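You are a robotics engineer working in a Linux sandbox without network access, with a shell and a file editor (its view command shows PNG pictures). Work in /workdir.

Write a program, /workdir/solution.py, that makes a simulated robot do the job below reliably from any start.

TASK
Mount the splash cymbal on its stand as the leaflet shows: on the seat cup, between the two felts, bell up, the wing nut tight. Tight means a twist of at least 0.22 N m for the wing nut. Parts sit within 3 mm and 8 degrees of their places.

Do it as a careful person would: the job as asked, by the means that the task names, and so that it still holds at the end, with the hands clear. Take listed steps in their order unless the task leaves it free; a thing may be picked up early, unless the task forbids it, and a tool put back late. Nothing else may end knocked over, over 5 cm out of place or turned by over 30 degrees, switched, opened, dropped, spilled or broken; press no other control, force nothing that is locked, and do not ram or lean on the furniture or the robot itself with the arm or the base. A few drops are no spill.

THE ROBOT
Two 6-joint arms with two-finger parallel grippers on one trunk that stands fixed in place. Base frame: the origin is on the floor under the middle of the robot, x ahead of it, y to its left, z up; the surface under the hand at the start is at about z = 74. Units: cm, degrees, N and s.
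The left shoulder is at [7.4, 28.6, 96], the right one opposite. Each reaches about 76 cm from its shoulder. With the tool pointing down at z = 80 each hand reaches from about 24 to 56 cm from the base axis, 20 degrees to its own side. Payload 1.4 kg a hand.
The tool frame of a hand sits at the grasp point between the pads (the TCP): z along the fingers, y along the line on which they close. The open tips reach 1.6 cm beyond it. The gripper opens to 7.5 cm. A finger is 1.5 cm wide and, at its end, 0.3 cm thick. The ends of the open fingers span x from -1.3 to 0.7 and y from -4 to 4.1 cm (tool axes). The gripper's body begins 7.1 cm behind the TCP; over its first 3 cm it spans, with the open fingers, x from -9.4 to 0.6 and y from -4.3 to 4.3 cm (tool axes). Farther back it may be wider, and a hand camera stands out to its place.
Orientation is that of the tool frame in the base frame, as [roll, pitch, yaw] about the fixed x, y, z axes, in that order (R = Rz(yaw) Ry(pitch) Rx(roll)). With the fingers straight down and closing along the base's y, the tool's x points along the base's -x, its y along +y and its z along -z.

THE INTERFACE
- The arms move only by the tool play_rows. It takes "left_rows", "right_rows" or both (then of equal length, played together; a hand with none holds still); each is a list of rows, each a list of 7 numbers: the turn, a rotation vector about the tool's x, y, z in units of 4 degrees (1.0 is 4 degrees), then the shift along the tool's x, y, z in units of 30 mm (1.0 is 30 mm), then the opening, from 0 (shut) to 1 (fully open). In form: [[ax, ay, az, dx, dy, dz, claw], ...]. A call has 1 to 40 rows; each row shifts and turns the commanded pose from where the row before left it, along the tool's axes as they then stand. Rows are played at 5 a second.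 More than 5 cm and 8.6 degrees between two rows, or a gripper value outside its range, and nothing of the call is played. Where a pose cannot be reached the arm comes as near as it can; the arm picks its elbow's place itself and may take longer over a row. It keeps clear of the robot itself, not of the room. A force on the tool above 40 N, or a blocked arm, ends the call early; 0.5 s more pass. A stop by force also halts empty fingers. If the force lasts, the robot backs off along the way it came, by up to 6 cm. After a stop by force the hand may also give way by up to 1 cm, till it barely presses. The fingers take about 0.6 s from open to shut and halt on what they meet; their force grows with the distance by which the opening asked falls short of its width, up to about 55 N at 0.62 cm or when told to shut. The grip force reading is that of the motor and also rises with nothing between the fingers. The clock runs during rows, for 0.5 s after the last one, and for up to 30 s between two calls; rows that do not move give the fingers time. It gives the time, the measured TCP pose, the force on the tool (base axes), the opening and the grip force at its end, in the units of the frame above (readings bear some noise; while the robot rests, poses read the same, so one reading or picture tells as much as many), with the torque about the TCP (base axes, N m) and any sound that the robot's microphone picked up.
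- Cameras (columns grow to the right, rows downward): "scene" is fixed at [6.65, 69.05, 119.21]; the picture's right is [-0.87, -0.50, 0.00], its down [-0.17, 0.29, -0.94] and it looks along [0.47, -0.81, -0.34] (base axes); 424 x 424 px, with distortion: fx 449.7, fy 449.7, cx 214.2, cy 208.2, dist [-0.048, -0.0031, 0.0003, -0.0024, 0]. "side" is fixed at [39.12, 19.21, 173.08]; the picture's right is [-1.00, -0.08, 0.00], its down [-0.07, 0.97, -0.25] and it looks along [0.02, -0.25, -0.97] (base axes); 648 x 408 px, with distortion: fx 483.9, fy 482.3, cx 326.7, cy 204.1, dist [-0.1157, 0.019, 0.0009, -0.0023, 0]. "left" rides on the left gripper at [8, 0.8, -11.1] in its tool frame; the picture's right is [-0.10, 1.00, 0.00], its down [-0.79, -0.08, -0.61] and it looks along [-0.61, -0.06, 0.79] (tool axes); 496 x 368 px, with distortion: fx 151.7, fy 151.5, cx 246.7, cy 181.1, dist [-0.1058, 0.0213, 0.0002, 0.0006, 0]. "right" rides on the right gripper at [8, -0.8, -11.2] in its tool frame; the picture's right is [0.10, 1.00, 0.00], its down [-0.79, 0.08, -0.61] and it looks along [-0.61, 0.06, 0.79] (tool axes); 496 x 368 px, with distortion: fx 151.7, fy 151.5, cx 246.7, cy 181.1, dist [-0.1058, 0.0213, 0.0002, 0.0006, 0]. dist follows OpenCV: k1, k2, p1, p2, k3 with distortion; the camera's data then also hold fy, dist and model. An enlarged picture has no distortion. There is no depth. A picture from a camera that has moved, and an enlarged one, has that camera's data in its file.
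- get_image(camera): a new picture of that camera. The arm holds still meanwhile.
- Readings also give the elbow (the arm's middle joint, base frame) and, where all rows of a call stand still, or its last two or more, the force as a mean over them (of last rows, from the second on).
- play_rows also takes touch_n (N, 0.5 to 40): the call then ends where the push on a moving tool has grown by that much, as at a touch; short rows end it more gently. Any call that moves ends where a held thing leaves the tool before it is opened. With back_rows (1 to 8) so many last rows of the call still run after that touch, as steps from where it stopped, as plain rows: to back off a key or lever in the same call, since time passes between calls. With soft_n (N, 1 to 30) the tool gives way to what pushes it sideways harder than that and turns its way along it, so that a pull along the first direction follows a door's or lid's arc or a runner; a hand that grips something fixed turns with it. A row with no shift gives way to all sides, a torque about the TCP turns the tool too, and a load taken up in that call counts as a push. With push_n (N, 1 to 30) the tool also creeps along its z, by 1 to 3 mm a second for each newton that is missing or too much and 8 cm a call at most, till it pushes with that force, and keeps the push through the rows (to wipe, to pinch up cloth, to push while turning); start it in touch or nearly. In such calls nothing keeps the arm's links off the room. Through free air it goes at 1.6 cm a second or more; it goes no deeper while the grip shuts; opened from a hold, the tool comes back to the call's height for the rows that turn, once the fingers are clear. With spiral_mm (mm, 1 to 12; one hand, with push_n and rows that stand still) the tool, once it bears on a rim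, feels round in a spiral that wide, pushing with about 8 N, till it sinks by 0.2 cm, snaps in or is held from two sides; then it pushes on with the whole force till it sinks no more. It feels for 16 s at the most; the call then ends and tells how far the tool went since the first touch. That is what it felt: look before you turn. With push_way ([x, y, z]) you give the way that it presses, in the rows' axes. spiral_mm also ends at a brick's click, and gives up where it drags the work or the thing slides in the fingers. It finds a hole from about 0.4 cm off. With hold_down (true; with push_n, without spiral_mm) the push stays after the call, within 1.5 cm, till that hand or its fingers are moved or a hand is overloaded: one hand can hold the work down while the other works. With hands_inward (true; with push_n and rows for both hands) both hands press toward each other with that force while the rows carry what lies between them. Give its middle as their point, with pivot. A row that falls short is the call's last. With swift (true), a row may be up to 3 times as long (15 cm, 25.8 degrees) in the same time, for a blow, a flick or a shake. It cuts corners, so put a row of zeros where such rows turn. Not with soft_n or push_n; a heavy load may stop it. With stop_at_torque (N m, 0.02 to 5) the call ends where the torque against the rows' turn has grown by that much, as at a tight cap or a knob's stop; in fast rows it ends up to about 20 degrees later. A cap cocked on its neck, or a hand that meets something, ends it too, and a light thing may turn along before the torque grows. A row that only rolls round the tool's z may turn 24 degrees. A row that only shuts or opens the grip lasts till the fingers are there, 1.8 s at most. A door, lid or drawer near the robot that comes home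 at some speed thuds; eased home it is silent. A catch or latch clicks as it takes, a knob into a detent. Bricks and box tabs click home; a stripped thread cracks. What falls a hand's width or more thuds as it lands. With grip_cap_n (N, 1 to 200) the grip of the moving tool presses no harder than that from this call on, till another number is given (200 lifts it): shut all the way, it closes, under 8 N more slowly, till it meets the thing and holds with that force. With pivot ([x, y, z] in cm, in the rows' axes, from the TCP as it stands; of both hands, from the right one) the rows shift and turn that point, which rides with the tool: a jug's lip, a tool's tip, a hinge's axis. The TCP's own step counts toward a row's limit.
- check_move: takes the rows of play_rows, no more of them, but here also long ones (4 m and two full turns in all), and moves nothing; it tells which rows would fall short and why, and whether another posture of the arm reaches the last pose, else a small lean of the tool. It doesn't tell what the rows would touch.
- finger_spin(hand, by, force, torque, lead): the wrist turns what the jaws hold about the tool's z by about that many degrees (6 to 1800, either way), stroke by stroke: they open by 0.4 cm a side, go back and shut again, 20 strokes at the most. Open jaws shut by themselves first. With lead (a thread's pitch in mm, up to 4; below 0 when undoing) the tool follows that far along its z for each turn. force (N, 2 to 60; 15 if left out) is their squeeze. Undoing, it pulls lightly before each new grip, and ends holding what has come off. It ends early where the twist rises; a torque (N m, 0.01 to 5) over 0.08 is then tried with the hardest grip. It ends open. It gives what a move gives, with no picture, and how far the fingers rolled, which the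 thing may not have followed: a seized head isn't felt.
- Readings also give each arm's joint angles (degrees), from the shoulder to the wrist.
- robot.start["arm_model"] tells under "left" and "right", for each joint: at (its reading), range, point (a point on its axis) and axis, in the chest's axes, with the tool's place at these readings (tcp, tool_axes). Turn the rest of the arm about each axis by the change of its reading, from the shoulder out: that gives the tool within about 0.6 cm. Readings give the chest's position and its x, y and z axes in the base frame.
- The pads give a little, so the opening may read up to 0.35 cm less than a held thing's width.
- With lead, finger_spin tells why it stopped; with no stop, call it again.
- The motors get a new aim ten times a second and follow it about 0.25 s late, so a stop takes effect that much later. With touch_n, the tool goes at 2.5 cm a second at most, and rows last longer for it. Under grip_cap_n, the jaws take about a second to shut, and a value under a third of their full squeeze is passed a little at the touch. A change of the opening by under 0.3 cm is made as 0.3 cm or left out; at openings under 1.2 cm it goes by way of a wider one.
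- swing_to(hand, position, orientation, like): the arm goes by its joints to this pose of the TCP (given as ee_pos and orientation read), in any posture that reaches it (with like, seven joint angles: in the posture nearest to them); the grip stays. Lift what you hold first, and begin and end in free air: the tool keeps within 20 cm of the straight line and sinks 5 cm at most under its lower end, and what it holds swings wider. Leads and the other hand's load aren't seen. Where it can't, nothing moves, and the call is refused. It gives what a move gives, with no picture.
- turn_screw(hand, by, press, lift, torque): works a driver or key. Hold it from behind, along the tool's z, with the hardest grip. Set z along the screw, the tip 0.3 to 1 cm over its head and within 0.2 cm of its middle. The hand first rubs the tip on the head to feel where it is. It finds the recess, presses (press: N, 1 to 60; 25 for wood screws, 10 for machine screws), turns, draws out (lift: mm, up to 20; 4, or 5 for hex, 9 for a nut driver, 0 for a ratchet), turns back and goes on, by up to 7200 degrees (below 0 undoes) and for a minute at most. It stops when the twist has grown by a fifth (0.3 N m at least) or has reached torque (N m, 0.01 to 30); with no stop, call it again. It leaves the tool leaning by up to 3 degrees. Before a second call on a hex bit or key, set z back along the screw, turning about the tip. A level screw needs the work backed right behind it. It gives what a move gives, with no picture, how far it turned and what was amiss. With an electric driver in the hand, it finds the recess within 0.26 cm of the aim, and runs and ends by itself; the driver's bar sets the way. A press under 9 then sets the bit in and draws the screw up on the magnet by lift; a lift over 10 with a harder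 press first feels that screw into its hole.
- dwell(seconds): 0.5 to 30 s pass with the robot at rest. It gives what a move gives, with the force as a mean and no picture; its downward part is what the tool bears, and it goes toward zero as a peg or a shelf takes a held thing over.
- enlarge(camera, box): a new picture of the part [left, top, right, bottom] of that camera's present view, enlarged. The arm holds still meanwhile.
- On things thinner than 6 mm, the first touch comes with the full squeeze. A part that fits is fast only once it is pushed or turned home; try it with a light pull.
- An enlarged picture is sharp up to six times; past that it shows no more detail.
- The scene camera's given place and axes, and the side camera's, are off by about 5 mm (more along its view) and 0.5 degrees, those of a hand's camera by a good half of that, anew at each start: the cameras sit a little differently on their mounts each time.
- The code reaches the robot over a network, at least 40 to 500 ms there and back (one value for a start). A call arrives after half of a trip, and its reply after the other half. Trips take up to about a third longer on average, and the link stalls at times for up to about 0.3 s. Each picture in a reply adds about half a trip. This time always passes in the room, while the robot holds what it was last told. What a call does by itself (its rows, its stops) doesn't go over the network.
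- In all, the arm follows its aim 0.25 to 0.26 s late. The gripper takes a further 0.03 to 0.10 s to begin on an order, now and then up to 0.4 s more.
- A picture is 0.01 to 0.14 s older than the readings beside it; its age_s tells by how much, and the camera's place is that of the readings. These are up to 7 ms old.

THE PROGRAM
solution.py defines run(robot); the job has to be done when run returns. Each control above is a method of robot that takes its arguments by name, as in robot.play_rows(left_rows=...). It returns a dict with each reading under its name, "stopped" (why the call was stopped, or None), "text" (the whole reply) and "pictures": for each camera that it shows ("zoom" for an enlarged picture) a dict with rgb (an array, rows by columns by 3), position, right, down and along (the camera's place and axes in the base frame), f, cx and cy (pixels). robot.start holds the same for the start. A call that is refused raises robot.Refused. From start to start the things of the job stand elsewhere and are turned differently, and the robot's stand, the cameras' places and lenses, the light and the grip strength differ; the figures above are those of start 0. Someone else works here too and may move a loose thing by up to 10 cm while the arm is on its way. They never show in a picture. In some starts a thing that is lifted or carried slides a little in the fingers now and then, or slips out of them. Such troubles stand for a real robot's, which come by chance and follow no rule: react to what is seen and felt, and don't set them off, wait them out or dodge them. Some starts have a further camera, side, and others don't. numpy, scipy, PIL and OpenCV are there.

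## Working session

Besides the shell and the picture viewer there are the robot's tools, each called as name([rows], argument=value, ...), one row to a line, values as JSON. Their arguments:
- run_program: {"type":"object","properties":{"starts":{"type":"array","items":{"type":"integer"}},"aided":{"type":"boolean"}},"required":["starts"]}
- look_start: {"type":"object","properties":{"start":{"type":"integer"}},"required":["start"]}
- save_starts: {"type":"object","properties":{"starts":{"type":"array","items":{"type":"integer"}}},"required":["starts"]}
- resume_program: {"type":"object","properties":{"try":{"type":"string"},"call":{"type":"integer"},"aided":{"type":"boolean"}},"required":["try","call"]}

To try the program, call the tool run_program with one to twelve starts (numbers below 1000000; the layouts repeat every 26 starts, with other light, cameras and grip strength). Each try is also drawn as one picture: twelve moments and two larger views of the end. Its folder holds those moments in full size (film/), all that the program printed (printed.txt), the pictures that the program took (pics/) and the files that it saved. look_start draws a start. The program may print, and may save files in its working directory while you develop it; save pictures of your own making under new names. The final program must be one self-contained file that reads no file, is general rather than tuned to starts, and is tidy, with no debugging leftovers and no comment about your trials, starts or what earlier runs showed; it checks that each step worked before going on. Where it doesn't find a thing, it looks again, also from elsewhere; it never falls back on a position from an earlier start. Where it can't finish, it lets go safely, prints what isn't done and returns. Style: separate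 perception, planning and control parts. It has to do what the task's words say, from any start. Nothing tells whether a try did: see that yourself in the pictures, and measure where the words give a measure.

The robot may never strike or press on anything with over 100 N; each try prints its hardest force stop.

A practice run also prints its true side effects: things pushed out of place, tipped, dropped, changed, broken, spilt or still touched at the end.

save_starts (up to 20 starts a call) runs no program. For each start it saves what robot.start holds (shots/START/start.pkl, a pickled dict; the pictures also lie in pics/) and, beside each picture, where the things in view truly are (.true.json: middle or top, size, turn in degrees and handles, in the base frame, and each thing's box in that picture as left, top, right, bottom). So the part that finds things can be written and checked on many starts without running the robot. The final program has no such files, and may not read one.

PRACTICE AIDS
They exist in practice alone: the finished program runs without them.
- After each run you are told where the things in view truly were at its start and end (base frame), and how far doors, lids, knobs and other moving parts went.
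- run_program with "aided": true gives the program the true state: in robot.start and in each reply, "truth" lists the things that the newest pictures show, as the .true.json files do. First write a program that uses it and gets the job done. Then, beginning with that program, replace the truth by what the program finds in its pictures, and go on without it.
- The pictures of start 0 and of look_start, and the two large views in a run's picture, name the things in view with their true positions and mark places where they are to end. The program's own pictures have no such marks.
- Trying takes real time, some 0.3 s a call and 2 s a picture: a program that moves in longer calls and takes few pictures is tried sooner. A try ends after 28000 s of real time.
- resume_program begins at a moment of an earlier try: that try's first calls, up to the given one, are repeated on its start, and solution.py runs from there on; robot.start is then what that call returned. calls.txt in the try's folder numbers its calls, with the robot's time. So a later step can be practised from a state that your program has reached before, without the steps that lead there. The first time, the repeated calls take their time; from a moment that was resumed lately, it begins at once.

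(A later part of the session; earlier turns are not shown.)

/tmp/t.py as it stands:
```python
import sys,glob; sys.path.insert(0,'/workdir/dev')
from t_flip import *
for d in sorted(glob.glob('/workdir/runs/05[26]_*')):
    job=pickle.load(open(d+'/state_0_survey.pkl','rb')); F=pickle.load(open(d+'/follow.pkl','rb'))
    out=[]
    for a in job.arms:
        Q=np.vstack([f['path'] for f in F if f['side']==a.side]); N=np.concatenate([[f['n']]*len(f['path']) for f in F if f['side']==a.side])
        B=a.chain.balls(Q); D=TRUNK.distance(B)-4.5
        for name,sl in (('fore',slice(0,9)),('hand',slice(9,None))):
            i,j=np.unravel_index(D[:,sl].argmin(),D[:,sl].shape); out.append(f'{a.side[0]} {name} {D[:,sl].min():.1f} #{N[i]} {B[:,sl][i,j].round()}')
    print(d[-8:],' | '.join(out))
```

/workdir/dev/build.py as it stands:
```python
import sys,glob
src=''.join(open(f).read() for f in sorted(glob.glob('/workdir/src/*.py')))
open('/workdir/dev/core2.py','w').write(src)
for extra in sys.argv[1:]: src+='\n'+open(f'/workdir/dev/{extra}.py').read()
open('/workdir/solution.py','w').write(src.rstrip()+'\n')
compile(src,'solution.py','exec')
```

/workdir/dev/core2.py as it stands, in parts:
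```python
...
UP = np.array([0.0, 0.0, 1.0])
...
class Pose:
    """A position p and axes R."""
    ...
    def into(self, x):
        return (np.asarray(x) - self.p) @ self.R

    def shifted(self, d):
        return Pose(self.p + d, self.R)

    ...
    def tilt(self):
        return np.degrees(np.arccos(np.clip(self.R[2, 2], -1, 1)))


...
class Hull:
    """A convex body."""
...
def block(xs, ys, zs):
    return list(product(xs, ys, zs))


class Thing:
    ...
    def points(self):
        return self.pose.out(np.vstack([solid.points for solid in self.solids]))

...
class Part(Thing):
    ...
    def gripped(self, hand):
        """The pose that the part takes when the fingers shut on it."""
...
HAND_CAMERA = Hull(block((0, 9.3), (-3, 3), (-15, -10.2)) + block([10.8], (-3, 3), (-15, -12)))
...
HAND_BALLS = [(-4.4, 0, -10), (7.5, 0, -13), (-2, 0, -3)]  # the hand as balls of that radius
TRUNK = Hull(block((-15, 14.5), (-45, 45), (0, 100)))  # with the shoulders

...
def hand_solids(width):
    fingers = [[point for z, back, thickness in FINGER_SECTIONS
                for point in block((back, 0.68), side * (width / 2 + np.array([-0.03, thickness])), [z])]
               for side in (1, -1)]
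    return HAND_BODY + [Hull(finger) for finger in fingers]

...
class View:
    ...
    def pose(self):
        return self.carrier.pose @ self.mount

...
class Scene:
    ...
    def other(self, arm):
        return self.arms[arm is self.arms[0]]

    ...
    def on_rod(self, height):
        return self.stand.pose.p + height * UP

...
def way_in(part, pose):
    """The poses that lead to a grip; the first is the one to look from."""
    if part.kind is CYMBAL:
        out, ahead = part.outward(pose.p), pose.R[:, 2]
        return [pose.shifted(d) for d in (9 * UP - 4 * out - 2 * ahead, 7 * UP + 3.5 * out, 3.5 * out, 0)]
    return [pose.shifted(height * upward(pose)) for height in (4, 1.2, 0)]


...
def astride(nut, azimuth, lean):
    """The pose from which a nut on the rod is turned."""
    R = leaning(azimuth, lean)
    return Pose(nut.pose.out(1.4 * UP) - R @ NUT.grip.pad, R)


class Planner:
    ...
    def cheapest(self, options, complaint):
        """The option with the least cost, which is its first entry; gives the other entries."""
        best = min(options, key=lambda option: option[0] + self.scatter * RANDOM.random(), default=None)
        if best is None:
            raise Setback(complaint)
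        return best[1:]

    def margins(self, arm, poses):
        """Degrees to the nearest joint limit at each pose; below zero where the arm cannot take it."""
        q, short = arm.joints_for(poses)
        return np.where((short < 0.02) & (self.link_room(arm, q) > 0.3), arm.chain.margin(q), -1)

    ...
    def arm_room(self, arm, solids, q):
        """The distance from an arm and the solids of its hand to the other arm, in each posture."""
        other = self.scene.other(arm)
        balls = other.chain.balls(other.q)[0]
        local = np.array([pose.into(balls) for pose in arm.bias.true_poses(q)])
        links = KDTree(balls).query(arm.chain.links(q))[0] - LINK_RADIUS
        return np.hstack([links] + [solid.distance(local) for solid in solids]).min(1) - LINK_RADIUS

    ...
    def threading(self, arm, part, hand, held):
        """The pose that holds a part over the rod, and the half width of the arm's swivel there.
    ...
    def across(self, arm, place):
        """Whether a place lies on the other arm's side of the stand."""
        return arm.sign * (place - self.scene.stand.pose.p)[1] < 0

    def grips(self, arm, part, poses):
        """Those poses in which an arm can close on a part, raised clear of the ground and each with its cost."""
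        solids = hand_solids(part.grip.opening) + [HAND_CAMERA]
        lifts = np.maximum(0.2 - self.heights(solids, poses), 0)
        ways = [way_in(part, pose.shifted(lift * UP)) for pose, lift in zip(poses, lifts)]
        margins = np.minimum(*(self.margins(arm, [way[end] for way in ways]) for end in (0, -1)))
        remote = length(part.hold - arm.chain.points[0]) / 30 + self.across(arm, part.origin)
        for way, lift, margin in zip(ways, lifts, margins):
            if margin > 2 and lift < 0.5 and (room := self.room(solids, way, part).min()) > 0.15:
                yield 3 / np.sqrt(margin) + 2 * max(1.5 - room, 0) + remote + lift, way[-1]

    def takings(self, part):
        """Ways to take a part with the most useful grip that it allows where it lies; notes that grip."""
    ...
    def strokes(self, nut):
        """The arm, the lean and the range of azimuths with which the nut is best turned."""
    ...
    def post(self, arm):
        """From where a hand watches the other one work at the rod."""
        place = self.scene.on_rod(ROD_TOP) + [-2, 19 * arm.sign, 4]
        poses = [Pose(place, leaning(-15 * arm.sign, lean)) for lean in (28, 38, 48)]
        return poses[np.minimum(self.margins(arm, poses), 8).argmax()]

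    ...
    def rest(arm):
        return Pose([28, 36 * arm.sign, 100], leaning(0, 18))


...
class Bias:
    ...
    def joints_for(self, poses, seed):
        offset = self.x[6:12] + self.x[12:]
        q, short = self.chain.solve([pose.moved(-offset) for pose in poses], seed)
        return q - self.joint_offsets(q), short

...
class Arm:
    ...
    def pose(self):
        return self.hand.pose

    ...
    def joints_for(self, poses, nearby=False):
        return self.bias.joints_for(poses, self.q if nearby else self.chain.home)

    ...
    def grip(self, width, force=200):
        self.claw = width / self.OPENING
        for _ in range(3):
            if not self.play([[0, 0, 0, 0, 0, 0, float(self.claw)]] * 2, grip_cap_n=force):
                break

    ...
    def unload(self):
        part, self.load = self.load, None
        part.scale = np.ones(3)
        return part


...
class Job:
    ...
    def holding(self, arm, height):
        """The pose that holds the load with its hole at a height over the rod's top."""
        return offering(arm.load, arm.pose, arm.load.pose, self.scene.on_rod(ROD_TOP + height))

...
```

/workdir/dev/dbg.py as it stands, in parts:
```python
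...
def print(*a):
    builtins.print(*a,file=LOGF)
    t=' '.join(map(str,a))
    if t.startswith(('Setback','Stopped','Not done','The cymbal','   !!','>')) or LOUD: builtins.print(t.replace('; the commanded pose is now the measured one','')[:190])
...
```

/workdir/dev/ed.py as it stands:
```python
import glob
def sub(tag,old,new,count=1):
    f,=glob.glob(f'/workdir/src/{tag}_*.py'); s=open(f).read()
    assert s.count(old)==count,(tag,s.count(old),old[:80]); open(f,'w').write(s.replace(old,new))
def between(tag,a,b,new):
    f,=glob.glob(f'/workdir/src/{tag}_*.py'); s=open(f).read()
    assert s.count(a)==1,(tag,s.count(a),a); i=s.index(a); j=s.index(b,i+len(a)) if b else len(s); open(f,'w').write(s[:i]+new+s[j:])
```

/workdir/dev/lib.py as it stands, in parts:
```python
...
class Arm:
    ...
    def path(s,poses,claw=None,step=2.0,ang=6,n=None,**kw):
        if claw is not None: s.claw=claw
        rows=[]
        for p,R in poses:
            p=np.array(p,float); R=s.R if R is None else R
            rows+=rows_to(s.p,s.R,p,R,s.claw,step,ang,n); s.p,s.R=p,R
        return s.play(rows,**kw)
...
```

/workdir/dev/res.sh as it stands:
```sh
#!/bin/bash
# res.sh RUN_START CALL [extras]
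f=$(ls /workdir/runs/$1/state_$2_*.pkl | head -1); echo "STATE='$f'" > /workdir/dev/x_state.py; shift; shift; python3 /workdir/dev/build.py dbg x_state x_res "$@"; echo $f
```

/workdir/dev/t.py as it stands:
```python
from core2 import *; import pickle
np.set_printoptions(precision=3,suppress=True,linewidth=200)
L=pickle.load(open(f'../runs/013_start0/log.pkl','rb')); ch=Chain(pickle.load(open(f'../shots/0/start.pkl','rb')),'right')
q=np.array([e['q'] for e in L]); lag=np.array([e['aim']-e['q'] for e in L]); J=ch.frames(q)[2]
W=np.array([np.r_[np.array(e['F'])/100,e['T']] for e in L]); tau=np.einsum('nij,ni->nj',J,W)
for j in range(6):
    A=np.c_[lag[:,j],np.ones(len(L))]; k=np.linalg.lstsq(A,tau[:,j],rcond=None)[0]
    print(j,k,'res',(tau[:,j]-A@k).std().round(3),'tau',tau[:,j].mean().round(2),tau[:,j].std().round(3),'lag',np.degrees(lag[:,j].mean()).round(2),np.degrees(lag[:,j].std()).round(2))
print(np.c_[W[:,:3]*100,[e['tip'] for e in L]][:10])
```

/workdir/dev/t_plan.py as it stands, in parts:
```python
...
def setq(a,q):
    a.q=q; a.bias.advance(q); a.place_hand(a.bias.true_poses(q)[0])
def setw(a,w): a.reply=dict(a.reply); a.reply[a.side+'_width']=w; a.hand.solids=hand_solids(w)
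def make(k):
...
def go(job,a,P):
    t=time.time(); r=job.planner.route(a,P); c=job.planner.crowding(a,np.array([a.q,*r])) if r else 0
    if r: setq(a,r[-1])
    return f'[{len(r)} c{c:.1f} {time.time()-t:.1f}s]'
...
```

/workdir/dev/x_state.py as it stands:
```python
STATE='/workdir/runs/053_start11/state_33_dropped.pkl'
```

```bash
cd /workdir && python3 - <<'E'
import sys; sys.path.insert(0,'dev')
from ed import *
sub('b','block((-15, 14.5), (-45, 45), (0, 100))','block((-15, 15.8), (-45, 45), (0, 100))')
sub('e','''        margins = np.minimum(*(self.margins(arm, [way[end] for way in ways]) for end in (0, -1)))
''','''        margins = np.min([self.margins(arm, stage) for stage in zip(*ways)], axis=0)
''')
E
python3 dev/build.py; python3 /tmp/t.py >/dev/null; (python3 dev/t_plan.py 0 1 2 3 4 5 6 > /tmp/a.txt &  python3 dev/t_plan.py 7 8 9 10 11 12 > /tmp/b.txt; wait); cat /tmp/a.txt /tmp/b.txt | cut -c1-170
```

```text
start 0 [45.  -3.  74.9] [array([26.8, 22.4]), array([25.3, 22.4])] 6
   seat cup  right az 20 lean 32 m 36 room 2.5 1.8s -> az 35 lean 32 70.0 [1 c0.0 0.1s][2 c0.0 0.2s][2 c0.0 0.2s][0 c0.0 0.1s] gap 7.0
   felt      right az 20 lean 32 m 28 room 1.5 1.6s -> az 35 lean 32 75.0 [0 c0.0 0.1s][3 c0.0 0.3s][2 c0.0 0.1s][0 c0.0 0.1s] gap 7.0
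   cymbal    left az -60 lean 85 m 14 room 4.0 0.2s -> az -73 lean 85 32.5 [1 c0.0 0.1s][1 c0.0 0.1s][2 c0.0 0.1s][0 c0.0 0.1s] gap 5.8
   felt      right az 10 lean 32 m 32 room 4.9 1.5s -> az 35 lean 32 75.0 [2 c0.0 0.1s][1 c0.0 0.1s][2 c0.0 0.1s][0 c0.0 0.1s] gap 7.0
   wing nut  right az 25 lean 32 m 36 room 5.3 0.9s -> az 83 lean 32 72.5 [0 c0.0 0.1s][2 c0.0 0.1s][2 c0.0 0.1s][0 c0.0 0.1s] gap 7.8
   strokes right [33, np.float64(-10.0), np.float64(90.0)] [1 c0.0 0.1s] [2 c0.0 0.1s]
start 1 [50.  -3.  74.9] [array([22.4, 22.4]), array([20.9, 22.4])] 6
   seat cup  right az 20 lean 32 m 32 room 2.5 1.8s -> az 32 lean 32 52.5 [1 c0.0 0.1s][2 c0.0 0.1s][2 c0.0 0.1s][0 c0.0 0.1s] gap 7.4
   felt      right az 40 lean 32 m 23 room 2.2 1.5s -> az 32 lean 32 57.5 [0 c0.0 0.1s][2 c0.0 0.2s][2 c0.0 0.1s][0 c0.0 0.1s] gap 7.4
   cymbal    left az -60 lean 85 m 23 room 4.0 0.3s -> az -38 lean 85 57.5 [1 c0.0 0.1s][1 c0.0 0.1s][2 c0.0 0.1s][0 c0.0 0.1s] gap 5.4
   felt      right az 10 lean 32 m 26 room 5.1 1.5s -> az 32 lean 32 57.5 [2 c0.0 0.2s][1 c0.0 0.1s][2 c0.0 0.1s][0 c0.0 0.1s] gap 7.4
   wing nut  right az 25 lean 39 m 37 room 5.5 1.0s -> az 83 lean 39 62.5 [0 c0.0 0.1s][2 c0.0 0.2s][2 c0.0 0.1s][0 c0.0 0.1s] gap 7.9
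   strokes right [33, np.float64(-15.0), np.float64(85.0)] [1 c0.0 0.1s] [2 c0.0 0.1s]
start 2 [50.   2.  74.9] [array([21.2, 22.4]), array([22.2, 22.4])] 6
   seat cup  right az 30 lean 32 m 31 room 3.1 1.9s -> az 37 lean 32 32.5 [1 c0.0 0.1s][2 c0.0 0.1s][2 c0.0 0.1s][0 c0.0 0.1s] gap 6.5
   felt      right az 20 lean 32 m 20 room 2.1 1.6s -> az 35 lean 32 40.0 [0 c0.0 0.1s][3 c0.0 0.3s][2 c0.0 0.1s][0 c0.0 0.1s] gap 7.0
   cymbal    left az -50 lean 85 m 17 room 4.1 0.3s -> az -60 lean 85 35.0 [1 c0.0 0.1s][1 c0.0 0.1s][2 c0.0 0.1s][0 c0.0 0.1s] gap 5.8
   felt      right az 10 lean 32 m 27 room 4.4 1.5s -> az 35 lean 32 40.0 [2 c0.0 0.1s][1 c0.0 0.1s][2 c0.0 0.1s][0 c0.0 0.1s] gap 7.0
   wing nut  right az 25 lean 45 m 37 room 6.5 0.8s -> az 88 lean 45 57.5 [0 c0.0 0.1s][2 c0.0 0.2s][2 c0.0 0.1s][0 c0.0 0.1s] gap 8.9
   strokes left [33, np.float64(-77.5), np.float64(22.5)] [1 c0.0 0.1s] [2 c0.0 0.1s]
start 3 [45.   2.  74.9] [array([25.6, 22.4]), array([26.6, 22.4])] 6
   seat cup  right az 30 lean 32 m 34 room 3.8 1.9s -> az 40 lean 32 60.0 [1 c0.0 0.1s][2 c0.0 0.2s][2 c0.0 0.1s][0 c0.0 0.1s] gap 6.6
   felt      right az 20 lean 32 m 27 room 2.0 1.7s -> az 40 lean 32 65.0 [0 c0.0 0.1s][3 c0.0 0.3s][2 c0.0 0.1s][0 c0.0 0.1s] gap 6.1
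   cymbal    left az -60 lean 85 m 15 room 4.0 0.4s -> az -70 lean 85 30.0 [1 c0.0 0.1s][1 c0.0 0.1s][2 c0.0 0.1s][0 c0.0 0.1s] gap 5.9
   felt      right az 10 lean 32 m 30 room 5.1 1.5s -> az 40 lean 32 65.0 [2 c0.0 0.2s][1 c0.0 0.1s][2 c0.0 0.1s][0 c0.0 0.1s] gap 6.1
   wing nut  right az 25 lean 32 m 38 room 5.1 0.9s -> az 88 lean 32 62.5 [0 c0.0 0.1s][2 c0.0 0.1s][2 c0.0 0.2s][0 c0.0 0.1s] gap 8.4
   strokes left [33, np.float64(-80.0), np.float64(20.0)] [1 c0.0 0.1s] [2 c0.0 0.1s]
start 4 [45.   7.  74.9] [array([23.8, 22.4]), array([27.2, 22.4])] 6
   seat cup  right az 30 lean 32 m 34 room 1.8 2.0s -> az 43 lean 32 37.5 [1 c0.0 0.1s][2 c0.0 0.2s][2 c0.0 0.2s][0 c0.0 0.1s] gap 6.6
   felt      right az 30 lean 32 m 24 room 2.6 1.9s -> az 43 lean 32 42.5 [0 c0.0 0.1s][3 c0.0 0.3s][2 c0.0 0.1s][0 c0.0 0.1s] gap 5.8
   cymbal    left az -50 lean 85 m 16 room 4.1 0.3s -> az -70 lean 85 25.0 [1 c0.0 0.1s][1 c0.0 0.1s][2 c0.0 0.1s][0 c0.0 0.1s] gap 5.9
   felt      right az 20 lean 32 m 30 room 4.7 1.7s -> az 43 lean 32 42.5 [1 c0.0 0.1s][1 c0.0 0.1s][2 c0.0 0.1s][0 c0.0 0.1s] gap 5.8
   wing nut  right az 25 lean 45 m 29 room 6.5 0.8s -> az 95 lean 45 60.0 [0 c0.0 0.1s][2 c0.0 0.2s][2 c0.0 0.2s][0 c0.0 0.1s] gap 9.2
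   strokes left [33, np.float64(-75.0), np.float64(25.0)] [1 c0.0 0.1s] [2 c0.0 0.1s]
start 5 [40.   7.  74.9] [array([27.5, 22.4]), array([30.9, 22.4])] 6
   seat cup  right az 40 lean 32 m 36 room 3.8 1.9s -> az 48 lean 32 62.5 [2 c0.0 0.1s][2 c0.0 0.1s][2 c0.0 0.1s][0 c0.0 0.1s] gap 5.6
   felt      right az 30 lean 32 m 29 room 2.2 1.8s -> az 48 lean 32 67.5 [0 c0.0 0.1s][3 c0.0 0.2s][2 c0.0 0.1s][0 c0.0 0.1s] gap 5.6
   cymbal    left az -50 lean 85 m 10 room 4.1 0.3s -> az -78 lean 85 22.5 [1 c0.0 0.1s][1 c0.0 0.1s][2 c0.0 0.1s][0 c0.0 0.1s] gap 5.9
   felt      right az 30 lean 32 m 34 room 4.4 1.9s -> az 47 lean 32 67.5 [1 c0.0 0.1s][1 c0.0 0.1s][2 c0.0 0.1s][0 c0.0 0.1s] gap 5.6
   wing nut  right az 25 lean 32 m 32 room 5.2 0.8s -> az 97 lean 32 62.5 [0 c0.0 0.1s][2 c0.0 0.1s][2 c0.0 0.1s][0 c0.0 0.1s] gap 8.6
   strokes left [33, np.float64(-77.5), np.float64(22.5)] [1 c0.0 0.1s] [2 c0.0 0.1s]
start 6 [40.   7.  74.9] [array([27.5, 22.4]), array([30.9, 22.4])] 6
   seat cup  right az 40 lean 32 m 35 room 4.1 2.0s -> az 48 lean 32 62.5 [2 c0.0 0.1s][2 c0.0 0.2s][2 c0.0 0.1s][0 c0.0 0.1s] gap 5.6
   felt      right az 30 lean 32 m 29 room 3.1 1.9s -> az 48 lean 32 67.5 [0 c0.0 0.1s][3 c0.0 0.2s][2 c0.0 0.1s][0 c0.0 0.1s] gap 5.6
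   cymbal    left az -50 lean 85 m 10 room 4.1 0.3s -> az -78 lean 85 22.5 [1 c0.0 0.1s][1 c0.0 0.1s][2 c0.0 0.1s][0 c0.0 0.1s] gap 5.9
   felt      right az 20 lean 32 m 35 room 4.0 1.9s -> az 48 lean 32 67.5 [1 c0.0 0.1s][1 c0.0 0.1s][2 c0.0 0.1s][0 c0.0 0.1s] gap 5.6
   wing nut  right az 25 lean 32 m 32 room 5.2 0.8s -> az 97 lean 32 62.5 [0 c0.0 0.1s][2 c0.0 0.1s][2 c0.0 0.2s][0 c0.0 0.1s] gap 8.6
   strokes left [33, np.float64(-77.5), np.float64(22.5)] [1 c0.0 0.1s] [2 c0.0 0.1s]
start 7 [45.   7.  74.9] [array([23.8, 22.4]), array([27.2, 22.4])] 6
   seat cup  right az 30 lean 32 m 32 room 3.2 2.0s -> az 43 lean 32 37.5 [1 c0.0 0.1s][2 c0.0 0.2s][2 c0.0 0.2s][0 c0.0 0.1s] gap 6.6
   felt      right az 50 lean 32 m 23 room 1.6 1.8s -> az 42 lean 32 42.5 [0 c0.0 0.1s][2 c0.0 0.2s][2 c0.0 0.1s][0 c0.0 0.1s] gap 5.8
   cymbal    left az -50 lean 85 m 16 room 4.1 0.3s -> az -70 lean 85 25.0 [1 c0.0 0.1s][1 c0.0 0.1s][2 c0.0 0.1s][0 c0.0 0.1s] gap 5.9
   felt      right az 20 lean 32 m 27 room 4.2 1.7s -> az 43 lean 32 42.5 [1 c0.0 0.1s][1 c0.0 0.1s][2 c0.0 0.1s][0 c0.0 0.1s] gap 5.8
   wing nut  right az 25 lean 45 m 29 room 6.5 0.9s -> az 95 lean 45 60.0 [0 c0.0 0.1s][2 c0.0 0.2s][2 c0.0 0.2s][0 c0.0 0.1s] gap 9.2
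   strokes left [33, np.float64(-75.0), np.float64(25.0)] [1 c0.0 0.1s] [2 c0.0 0.2s]
start 8 [45.   2.  74.9] [array([25.6, 22.4]), array([26.6, 22.4])] 6
   seat cup  right az 30 lean 32 m 34 room 4.1 1.9s -> az 40 lean 32 60.0 [1 c0.0 0.1s][2 c0.0 0.2s][2 c0.0 0.1s][0 c0.0 0.1s] gap 6.6
   felt      right az 20 lean 32 m 27 room 2.0 1.7s -> az 40 lean 32 65.0 [0 c0.0 0.1s][3 c0.0 0.3s][2 c0.0 0.1s][0 c0.0 0.1s] gap 6.1
   cymbal    left az -60 lean 85 m 15 room 4.0 0.3s -> az -73 lean 85 27.5 [1 c0.0 0.1s][1 c0.0 0.1s][2 c0.0 0.1s][0 c0.0 0.1s] gap 5.9
   felt      right az 10 lean 32 m 30 room 4.5 1.7s -> az 40 lean 32 65.0 [2 c0.0 0.2s][1 c0.0 0.1s][2 c0.0 0.1s][0 c0.0 0.1s] gap 6.1
   wing nut  right az -32 lean 32 m 35 room 8.5 1.2s -> az 90 lean 32 62.5 [0 c0.0 0.1s][2 c0.0 0.1s][2 c0.0 0.2s][0 c0.0 0.1s] gap 8.5
   strokes left [33, np.float64(-80.0), np.float64(20.0)] [1 c0.0 0.1s] [2 c0.0 0.1s]
start 9 [50.   2.  74.9] [array([21.1, 22.4]), array([22.2, 22.4])] 6
   seat cup  right az 30 lean 32 m 31 room 3.1 1.8s -> az 38 lean 32 32.5 [1 c0.0 0.1s][2 c0.0 0.1s][2 c0.0 0.1s][0 c0.0 0.1s] gap 6.5
   felt      right az 20 lean 32 m 21 room 2.4 1.6s -> az 35 lean 32 40.0 [0 c0.0 0.1s][3 c0.0 0.3s][2 c0.0 0.1s][0 c0.0 0.1s] gap 7.0
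   cymbal    left az -50 lean 85 m 17 room 4.1 0.3s -> az -60 lean 85 35.0 [1 c0.0 0.1s][1 c0.0 0.1s][2 c0.0 0.1s][0 c0.0 0.1s] gap 5.8
   felt      right az 10 lean 32 m 27 room 4.2 1.5s -> az 35 lean 32 40.0 [2 c0.0 0.1s][1 c0.0 0.1s][2 c0.0 0.1s][0 c0.0 0.1s] gap 7.0
   wing nut  right az 25 lean 45 m 37 room 6.5 0.8s -> az 88 lean 45 57.5 [0 c0.0 0.1s][2 c0.0 0.3s][2 c0.0 0.1s][0 c0.0 0.1s] gap 8.9
   strokes left [33, np.float64(-77.5), np.float64(22.5)] [1 c0.0 0.1s] [2 c0.0 0.1s]
start 10 [45.  -3.  74.9] [array([26.8, 22.4]), array([25.3, 22.4])] 6
   seat cup  right az 20 lean 32 m 36 room 2.1 1.8s -> az 35 lean 32 70.0 [1 c0.0 0.1s][2 c0.0 0.2s][2 c0.0 0.1s][0 c0.0 0.1s] gap 7.0
   felt      right az 20 lean 32 m 28 room 2.0 1.5s -> az 35 lean 32 75.0 [0 c0.0 0.1s][3 c0.0 0.3s][2 c0.0 0.1s][0 c0.0 0.1s] gap 7.0
   cymbal    left az -60 lean 85 m 14 room 4.0 0.2s -> az -70 lean 85 35.0 [1 c0.0 0.1s][1 c0.0 0.1s][2 c0.0 0.1s][0 c0.0 0.1s] gap 5.8
   felt      right az 10 lean 32 m 31 room 5.2 1.5s -> az 35 lean 32 75.0 [2 c0.0 0.2s][1 c0.0 0.1s][2 c0.0 0.1s][0 c0.0 0.1s] gap 7.0
   wing nut  right az 22 lean 32 m 37 room 4.9 0.9s -> az 85 lean 32 72.5 [0 c0.0 0.1s][2 c0.0 0.1s][2 c0.0 0.1s][0 c0.0 0.1s] gap 8.2
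   strokes right [33, np.float64(-10.0), np.float64(90.0)] [1 c0.0 0.1s] [2 c0.0 0.1s]
start 11 [50.  -8.  74.9] [array([22.9, 22.4]), array([18.7, 22.4])] 6
   seat cup  right az 20 lean 32 m 34 room 3.8 1.7s -> az 25 lean 32 65.0 [1 c0.0 0.1s][2 c0.0 0.2s][2 c0.0 0.1s][0 c0.0 0.1s] gap 8.4
   felt      right az 10 lean 32 m 25 room 2.5 1.5s -> az 28 lean 32 67.5 [0 c0.0 0.1s][3 c0.0 0.3s][2 c0.0 0.1s][0 c0.0 0.1s] gap 8.1
   cymbal    left az -60 lean 85 m 20 room 4.0 0.3s -> az -35 lean 85 55.0 [1 c0.0 0.1s][1 c0.0 0.1s][2 c0.0 0.1s][0 c0.0 0.1s] gap 5.3
   felt      right az 0 lean 32 m 27 room 4.9 1.4s -> az 27 lean 32 67.5 [2 c0.0 0.2s][1 c0.0 0.1s][2 c0.0 0.1s][0 c0.0 0.1s] gap 8.1
   wing nut  right az 25 lean 32 m 34 room 5.1 0.8s -> az 78 lean 32 67.5 [0 c0.0 0.1s][2 c0.0 0.1s][2 c0.0 0.1s][0 c0.0 0.1s] gap 7.7
   strokes right [33, np.float64(-20.0), np.float64(80.0)] [1 c0.0 0.1s] [2 c0.0 0.1s]
start 12 [45.   7.  74.9] [array([23.8, 22.5]), array([27.2, 22.5])] 6
   seat cup  right az 40 lean 32 m 32 room 3.8 2.0s -> az 42 lean 32 37.5 [1 c0.0 0.1s][2 c0.0 0.1s][2 c0.0 0.1s][0 c0.0 0.1s] gap 6.6
   felt      right az 30 lean 32 m 25 room 1.6 1.8s -> az 42 lean 32 42.5 [0 c0.0 0.1s][3 c0.0 0.2s][2 c0.0 0.1s][0 c0.0 0.1s] gap 5.8
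   cymbal    left az -50 lean 85 m 16 room 4.1 0.3s -> az -70 lean 85 25.0 [1 c0.0 0.1s][1 c0.0 0.1s][2 c0.0 0.1s][0 c0.0 0.1s] gap 5.9
   felt      right az 20 lean 32 m 29 room 2.8 1.8s -> az 42 lean 32 42.5 [1 c0.0 0.1s][1 c0.0 0.1s][2 c0.0 0.1s][0 c0.0 0.1s] gap 5.8
   wing nut  right az 61 lean 45 m 36 room 9.3 0.9s -> az 94 lean 45 57.5 [0 c0.0 0.1s][2 c0.0 0.2s][2 c0.0 0.1s][0 c0.0 0.1s] gap 9.2
   strokes left [33, np.float64(-75.0), np.float64(25.0)] [1 c0.0 0.1s] [2 c0.0 0.1s]
```

```bash
cd /workdir && cat > dev/t_shift.py <<'E'
import sys; sys.path.insert(0,'/workdir/dev')
from t_plan import *
for x in map(int,sys.argv[1:]):
  for y in -13,-8,-3,2,7,12:
    job=make(0); sc=job.scene; pl=job.planner; d=np.array([x-45,y+3,0.])
    for t in sc.board,sc.stand,sc.peg,*sc.parts: t.pose=t.pose.shifted(d)
    for p in sc.parts: p.origin=p.pose.p
    s=f'{x} {y} post {[int(pl.margins(a,[pl.post(a)])[0]) for a in job.arms]} '
    for p in sc.parts:
      try:
        a,P=pl.cheapest(pl.takings(p),'none'); o=sc.other(a); go(job,o,pl.rest(o) if pl.across(a,p.hold) else pl.post(o)); setw(a,p.grip.opening); go(job,a,way_in(p,P)[0])
        m=pl.margins(a,[P])[0]
        setq(a,a.joints_for([P])[0][0]); a.load=p; p.pose=p.gripped(a.pose); setw(a,sum(p.grip.widths)/2); setq(a,a.joints_for([P.shifted(5*UP)])[0][0])
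        H,half=pl.threading(a,p,a.pose,p.pose); go(job,a,H); go(job,o,pl.post(o)); gap=pl.arm_room(a,hand_solids(a.width)+[HAND_CAMERA,Hull(a.pose.into(p.points()))],a.q[None])[0]
        s+=f'| {p.kind.name[:3]}{"" if p.grip is p.kind.grip else "*"} {a.side[0]} m{m:.0f} l{180-H.tilt():.0f} h{half:.0f} g{gap:.0f} '
        setq(a,a.joints_for([job.holding(a,-p.grip.depth)])[0][0]); a.unload(); p.pose=Pose(sc.on_rod(p.seat),p.pose.R); p.mounted=True; setw(a,p.grip.opening); setq(a,a.joints_for([way_in(p,a.pose)[0]])[0][0])
      except Setback as e: s+=f'| FAIL {p.kind.name} {e} '; a.load=None
    try:
        p.pose=Pose(sc.on_rod(16.6)); a,*r=pl.strokes(p); s+=f'| strokes {a.side[0]} {r[0]} {r[2]-r[1]:.0f}'; go(job,sc.other(a),pl.rest(sc.other(a))); go(job,a,astride(p,r[1]+45,r[0]).shifted(2.5*UP))
    except Setback as e: s+=f'| FAIL {e}'
    print(s,flush=True)
E
(python3 dev/t_shift.py 35 40 45 > /tmp/a.txt &  python3 dev/t_shift.py 50 55 > /tmp/b.txt; wait); cat /tmp/a.txt /tmp/b.txt | cut -c1-230
```

```text
35 -13 post [33, 27] | sea r m32 l32 h92 g7 | fel r m37 l32 h95 g7 | cym* l m26 l83 h22 g8 | fel r m37 l32 h95 g7 | win* r m29 l30 h100 g6 | strokes r 33 100
35 -8 post [33, 30] | sea r m35 l32 h88 g7 | fel r m38 l32 h92 g7 | cym* l m20 l83 h22 g8 | fel r m37 l32 h92 g7 | win* r m28 l30 h92 g7 | strokes r 33 100
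35 -3 post [33, 31] | sea r m38 l32 h85 g5 | fel r m37 l32 h88 g6 | cym l m11 l85 h22 g6 | fel r m38 l32 h88 g6 | win* r m32 l30 h88 g8 | strokes r 33 100
35 2 post [32, 33] | sea r m38 l32 h78 g6 | fel r m35 l32 h82 g6 | cym l m8 l85 h20 g6 | fel r m37 l32 h82 g6 | win* r m32 l30 h82 g9 | strokes r 33 100
35 7 post [30, 33] | sea r m38 l32 h72 g4 | fel r m33 l32 h75 g5 | cym l m7 l85 h18 g6 | fel r m37 l32 h75 g5 | win l m7 l32 h92 g5 | strokes r 33 100
35 12 post [27, 33] | sea r m36 l32 h55 g4 | fel r m30 l32 h60 g4 | cym l m4 l85 h15 g6 | fel r m35 l32 h60 g4 | win l m12 l32 h95 g4 | strokes l 33 100
40 -13 post [30, 24] | sea r m38 l32 h88 g8 | fel r m35 l32 h92 g8 | cym l m8 l85 h45 g6 | fel r m37 l32 h92 g8 | win r m27 l32 h90 g7 | strokes r 33 100
40 -8 post [30, 27] | sea r m38 l32 h82 g7 | fel r m34 l32 h88 g7 | cym l m11 l85 h32 g6 | fel r m37 l32 h88 g7 | win r m24 l32 h88 g8 | strokes r 33 100
40 -3 post [30, 28] | sea r m37 l32 h78 g7 | fel r m33 l32 h82 g7 | cym l m13 l85 h28 g6 | fel r m36 l32 h82 g7 | win r m24 l32 h82 g8 | strokes r 33 100
40 2 post [29, 30] | sea r m38 l32 h72 g6 | fel r m31 l32 h75 g6 | cym l m13 l85 h25 g6 | fel r m35 l32 h75 g6 | win r m27 l32 h75 g9 | strokes r 33 100
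40 7 post [27, 30] | sea r m36 l32 h62 g6 | fel r m29 l32 h65 g6 | cym l m10 l85 h22 g6 | fel r m34 l32 h65 g6 | win r m32 l32 h62 g9 | strokes l 33 100
40 12 post [24, 30] | sea r m33 l32 h35 g5 | fel r m26 l32 h42 g4 | cym l m7 l85 h18 g6 | fel r m31 l32 h42 g4 | win r m31 l39 h52 g8 | strokes l 33 100
45 -13 post [27, 20] | sea r m37 l32 h80 g8 | fel r m30 l32 h85 g8 | cym l m19 l85 h50 g6 | fel r m33 l32 h85 g8 | win r m38 l32 h82 g7 | strokes r 33 100
45 -8 post [27, 23] | sea r m38 l32 h75 g8 | fel r m30 l32 h80 g8 | cym l m20 l85 h52 g6 | fel r m33 l32 h80 g8 | win r m36 l32 h80 g8 | strokes r 33 100
45 -3 post [26, 25] | sea r m36 l32 h70 g7 | fel r m28 l32 h75 g7 | cym l m14 l85 h32 g6 | fel r m32 l32 h75 g7 | win r m36 l32 h72 g8 | strokes r 33 100
45 2 post [25, 26] | sea r m35 l32 h60 g7 | fel r m27 l32 h65 g6 | cym l m15 l85 h28 g6 | fel r m31 l32 h65 g6 | win r m38 l32 h62 g8 | strokes l 33 100
45 7 post [23, 27] | sea r m32 l32 h38 g7 | fel r m24 l32 h42 g6 | cym l m16 l85 h25 g6 | fel r m29 l32 h42 g6 | win r m29 l45 h60 g9 | strokes l 33 100
45 12 post [21, 27] | sea r m32 l39 h32 g6 | fel r m24 l39 h38 g6 | cym l m11 l85 h22 g6 | fel r m30 l39 h38 g6 | win l m11 l32 h82 g5 | strokes l 33 100
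50 -13 post [22, 15] | sea r m34 l32 h70 g9 | fel r m25 l32 h75 g9 | cym l m19 l85 h50 g5 | fel r m28 l32 h75 g9 | win r m34 l32 h72 g7 | strokes r 33 100
50 -8 post [22, 18] | sea r m34 l32 h65 g8 | fel r m25 l32 h68 g8 | cym l m20 l85 h55 g5 | fel r m28 l32 h68 g8 | win r m34 l32 h68 g8 | strokes r 33 100
50 -3 post [22, 20] | sea r m32 l32 h52 g7 | fel r m23 l32 h58 g7 | cym l m23 l85 h58 g5 | fel r m27 l32 h58 g7 | win r m37 l39 h62 g8 | strokes r 33 100
50 2 post [21, 22] | sea r m31 l32 h32 g7 | fel r m21 l32 h40 g7 | cym l m17 l85 h35 g6 | fel r m26 l32 h40 g7 | win r m37 l45 h58 g9 | strokes l 33 100
50 7 post [19, 22] | sea r m31 l39 h30 g7 | fel r m22 l39 h35 g7 | cym l m19 l85 h30 g6 | fel r m28 l39 h35 g7 | win r m36 l50 h50 g9 | strokes l 33 100
50 12 post [16, 22] | sea r m31 l45 h28 g7 | fel r m18 l45 h30 g6 | cym l m18 l85 h28 g6 | fel r m28 l45 h30 g6 | win l m7 l39 h72 g4 | strokes l 33 100
55 -13 post [17, 8] | sea r m30 l32 h50 g9 | fel r m19 l32 h55 g9 | cym l m21 l85 h45 g5 | fel r m22 l32 h55 g9 | win r m32 l39 h62 g7 | strokes r 33 100
55 -8 post [17, 12] | sea r m29 l32 h40 g8 | fel r m19 l32 h45 g8 | cym l m21 l85 h48 g5 | fel r m22 l32 h45 g8 | win r m34 l45 h60 g8 | strokes r 40 100
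55 -3 post [16, 15] | sea r m31 l39 h40 g8 | fel r m17 l32 h25 g8 | cym l m23 l85 h52 g5 | fel r m22 l32 h25 g8 | win r m36 l50 h58 g9 | strokes r 47 100
55 2 post [15, 16] | sea r m29 l39 h22 g7 | fel r m19 l39 h28 g7 | cym l m23 l85 h58 g5 | fel r m24 l39 h28 g7 | win r m36 l50 h48 g9 | strokes l 47 100
55 7 post [13, 17] | sea r m29 l45 h22 g8 | fel r m13 l45 h28 g7 | cym l m21 l85 h40 g6 | fel r m25 l45 h28 g7 | win r m35 l50 h38 g8 | strokes l 40 100
55 12 post [9, 17] | sea l m20 l32 h50 g9 | fel l m12 l39 h60 g9 | cym l m23 l85 h32 g6 | fel r m25 l50 h20 g7 | win r m33 l50 h18 g6 | strokes l 33 100
```

```bash
cd /workdir && bash dev/res.sh 053_start4 35 x_rec
```

```text
/workdir/runs/053_start4/state_35_dropped.pkl
```

resume_program(try="053_start4", call=35, aided=true)

```text
start 4: the program ran to its end; ended at 176 s after 81 calls; force stops 0; side effects: none; picture: runs/066_start4/film.png
truly, at the start (base frame, cm): seat cup middle [39.7, -7.1, 76.7], turned -104.0 degrees; cymbal felt middle [50.0, -5.5, 75.5], turned -90.0 degrees; splash cymbal middle [45.0, 25.0, 80.4], turned -90.0 degrees; cymbal felt middle [47.3, -12.1, 75.5], turned 96.0 degrees; wing nut middle [40.0, -14.0, 76.1], turned -65.0 degrees; cymbal stand middle [45.0, 7.0, 83.3], turned -90.0 degrees; grey parts board middle [45.0, 7.0, 77.8], turned -90.0 degrees
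truly, at the end (base frame, cm): seat cup middle [39.7, -7.1, 76.7], turned -104.0 degrees; cymbal felt middle [50.0, -5.5, 75.5], turned -90.0 degrees; splash cymbal middle [45.1, 7.2, 86.6], turned 102.0 degrees; cymbal felt middle [47.3, -12.1, 75.5], turned 96.0 degrees; wing nut middle [40.0, -14.0, 76.1], turned -65.0 degrees; cymbal stand middle [45.0, 7.0, 83.3], turned -90.0 degrees; grey parts board middle [45.0, 7.0, 77.8], turned -90.0 degrees; address label middle [41.3, 74.0, 81.5], turned -90.0 degrees
> fetched right az71 l59 scoop w 0.17 [38.98 13.78 78.98] t157 | truth [38.7, 14.5, 78.4] y34.0 t155
> ['the seat cup is not mounted', 'the felt is not mounted', 'the felt is not mounted', 'the wing nut is not mounted', 'the wing nut is not tight']
```

```bash
cd /workdir && bash dev/res.sh 053_start6 35 x_rec
```

```text
/workdir/runs/053_start6/state_35_dropped.pkl
```

resume_program(try="053_start6", call=35, aided=true)

```text
start 6: the program ran to its end; ended at 267 s after 151 calls; force stops 0; side effects: none; picture: runs/067_start6/film.png
truly, at the start (base frame, cm): seat cup middle [37.0, -6.3, 76.7], turned -19.0 degrees; cymbal felt middle [45.0, -5.5, 75.5], turned -90.0 degrees; splash cymbal middle [40.0, 25.0, 80.4], turned -90.0 degrees; cymbal felt middle [42.6, -15.4, 75.5], turned 73.0 degrees; wing nut middle [35.0, -14.0, 76.1], turned -65.0 degrees; cymbal stand middle [40.0, 7.0, 83.3], turned -90.0 degrees; grey parts board middle [40.0, 7.0, 77.8], turned -90.0 degrees
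truly, at the end (base frame, cm): seat cup middle [37.0, -6.3, 76.7], turned -19.0 degrees; cymbal felt middle [45.0, -5.5, 75.5], turned -90.0 degrees; splash cymbal middle [40.1, 7.1, 86.6], turned -58.0 degrees; cymbal felt middle [42.6, -15.4, 75.5], turned 73.0 degrees; wing nut middle [35.0, -14.0, 76.1], turned -65.0 degrees; cymbal stand middle [40.0, 7.0, 83.3], turned -90.0 degrees; grey parts board middle [40.0, 7.0, 77.8], turned -90.0 degrees; address label middle [36.3, 74.0, 81.5], turned -90.0 degrees
Setback: the grip missed the cymbal.
Setback: the cymbal is not where it was.
Setback: the grip missed the cymbal.
Setback: the cymbal is not where it was.
> fetched right az91 l59 scoop w 0.17 [47.53 17.07 78.89] t157 | truth [47.1, 16.4, 78.4] y-132.0 t156
> ['the seat cup is not mounted', 'the felt is not mounted', 'the felt is not mounted', 'the wing nut is not mounted', 'the wing nut is not tight']
```

```bash
cd /workdir && bash dev/res.sh 053_start8 35 x_rec
```

```text
/workdir/runs/053_start8/state_35_dropped.pkl
```

resume_program(try="053_start8", call=35, aided=true)

```text
start 8: the program ran to its end; ended at 180 s after 80 calls; force stops 0; side effects: none; picture: runs/068_start8/film.png
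truly, at the start (base frame, cm): seat cup middle [41.3, -10.6, 76.7], turned 149.0 degrees; cymbal felt middle [50.0, -10.5, 75.5], turned -90.0 degrees; splash cymbal middle [45.0, 20.0, 80.4], turned -90.0 degrees; cymbal felt middle [49.0, -19.0, 75.5], turned -90.0 degrees; wing nut middle [40.9, -21.1, 75.8], turned -122.0 degrees; cymbal stand middle [45.0, 2.0, 83.3], turned -90.0 degrees; grey parts board middle [45.0, 2.0, 77.8], turned -90.0 degrees
truly, at the end (base frame, cm): seat cup middle [41.3, -10.6, 76.7], turned 149.0 degrees; cymbal felt middle [50.0, -10.5, 75.5], turned -90.0 degrees; splash cymbal middle [45.0, 1.9, 86.6], turned -20.0 degrees; cymbal felt middle [49.0, -19.0, 75.5], turned -90.0 degrees; wing nut middle [41.0, -20.9, 75.8], turned -122.0 degrees; address label middle [41.3, 69.0, 81.5], turned -90.0 degrees; label feeder middle [45.6, 69.0, 77.7], turned -90.0 degrees; cymbal stand middle [45.0, 2.0, 83.3], turned -90.0 degrees
> fetched left az-64 l70 scoop w 0.15 [40.95  9.5  80.35] t168 | truth [39.8, 9.5, 80.3] y-118.0 t167
> ['the seat cup is not mounted', 'the felt is not mounted', 'the felt is not mounted', 'the wing nut is not mounted', 'the wing nut is not tight']
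```

```bash
cd /workdir && bash dev/res.sh 053_start9 33 x_rec
```

```text
/workdir/runs/053_start9/state_33_dropped.pkl
```

resume_program(try="053_start9", call=33, aided=true)

```text
start 9: the program ran to its end; ended at 216 s after 90 calls; force stops 0; side effects: none; picture: runs/069_start9/film.png
truly, at the start (base frame, cm): seat cup middle [45.5, -10.5, 76.7], turned -90.0 degrees; cymbal felt middle [55.0, -10.5, 75.5], turned -90.0 degrees; splash cymbal middle [50.0, 20.0, 80.4], turned -90.0 degrees; cymbal felt middle [52.2, -18.7, 75.5], turned -63.0 degrees; wing nut middle [45.0, -19.0, 76.1], turned -65.0 degrees; cymbal stand middle [50.0, 2.0, 83.3], turned -90.0 degrees; grey parts board middle [50.0, 2.0, 77.8], turned -90.0 degrees
truly, at the end (base frame, cm): seat cup middle [45.5, -10.5, 76.7], turned -90.0 degrees; cymbal felt middle [55.0, -10.5, 75.5], turned -90.0 degrees; splash cymbal middle [50.1, 2.1, 86.6], turned -115.0 degrees; cymbal felt middle [52.2, -18.7, 75.5], turned -63.0 degrees; wing nut middle [45.0, -19.0, 76.1], turned -65.0 degrees; address label middle [46.3, 69.0, 81.5], turned -90.0 degrees
> fetched right az68 l62 scoop w 0.17 [37.33 -2.33 79.56] t160 | truth [36.9, -2.2, 79.1] y-115.0 t159
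> ['the seat cup is not mounted', 'the felt is not mounted', 'the felt is not mounted', 'the wing nut is not mounted', 'the wing nut is not tight']
```

```bash
cd /workdir && bash dev/res.sh 053_start10 36 x_rec
```

```text
/workdir/runs/053_start10/state_36_dropped.pkl
```

resume_program(try="053_start10", call=36, aided=true)

```text
start 10: the program ran to its end; ended at 211 s after 86 calls; force stops 0; side effects: none; picture: runs/070_start10/film.png
truly, at the start (base frame, cm): seat cup middle [40.5, -15.5, 76.7], turned -90.0 degrees; cymbal felt middle [50.0, -15.5, 75.5], turned -90.0 degrees; splash cymbal middle [45.0, 15.0, 80.4], turned -90.0 degrees; cymbal felt middle [49.0, -24.0, 75.5], turned -90.0 degrees; wing nut middle [40.5, -23.4, 75.8], turned 112.0 degrees; cymbal stand middle [45.0, -3.0, 83.3], turned -90.0 degrees; grey parts board middle [45.0, -3.0, 77.8], turned -90.0 degrees
truly, at the end (base frame, cm): seat cup middle [40.5, -15.5, 76.7], turned -90.0 degrees; cymbal felt middle [50.0, -15.5, 75.5], turned -90.0 degrees; splash cymbal middle [45.1, -3.1, 86.6], turned -98.0 degrees; cymbal felt middle [49.0, -24.0, 75.5], turned -90.0 degrees; wing nut middle [40.4, -23.2, 75.8], turned 112.0 degrees; address label middle [41.3, 64.0, 81.5], turned -90.0 degrees; label feeder middle [45.6, 64.0, 77.7], turned -90.0 degrees; cymbal stand middle [45.0, -3.0, 83.3], turned -90.0 degrees
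> fetched left az-88 l69 scoop w 0.15 [34.35  1.04 79.53] t167 | truth [32.7, 0.5, 78.9] y-62.0 t165
> ['the seat cup is not mounted', 'the felt is not mounted', 'the felt is not mounted', 'the wing nut is not mounted', 'the wing nut is not tight']
```

```bash
cd /workdir && cp -r src dev/src_070 && python3 dev/build.py dbg
```

```text
(no output)
```

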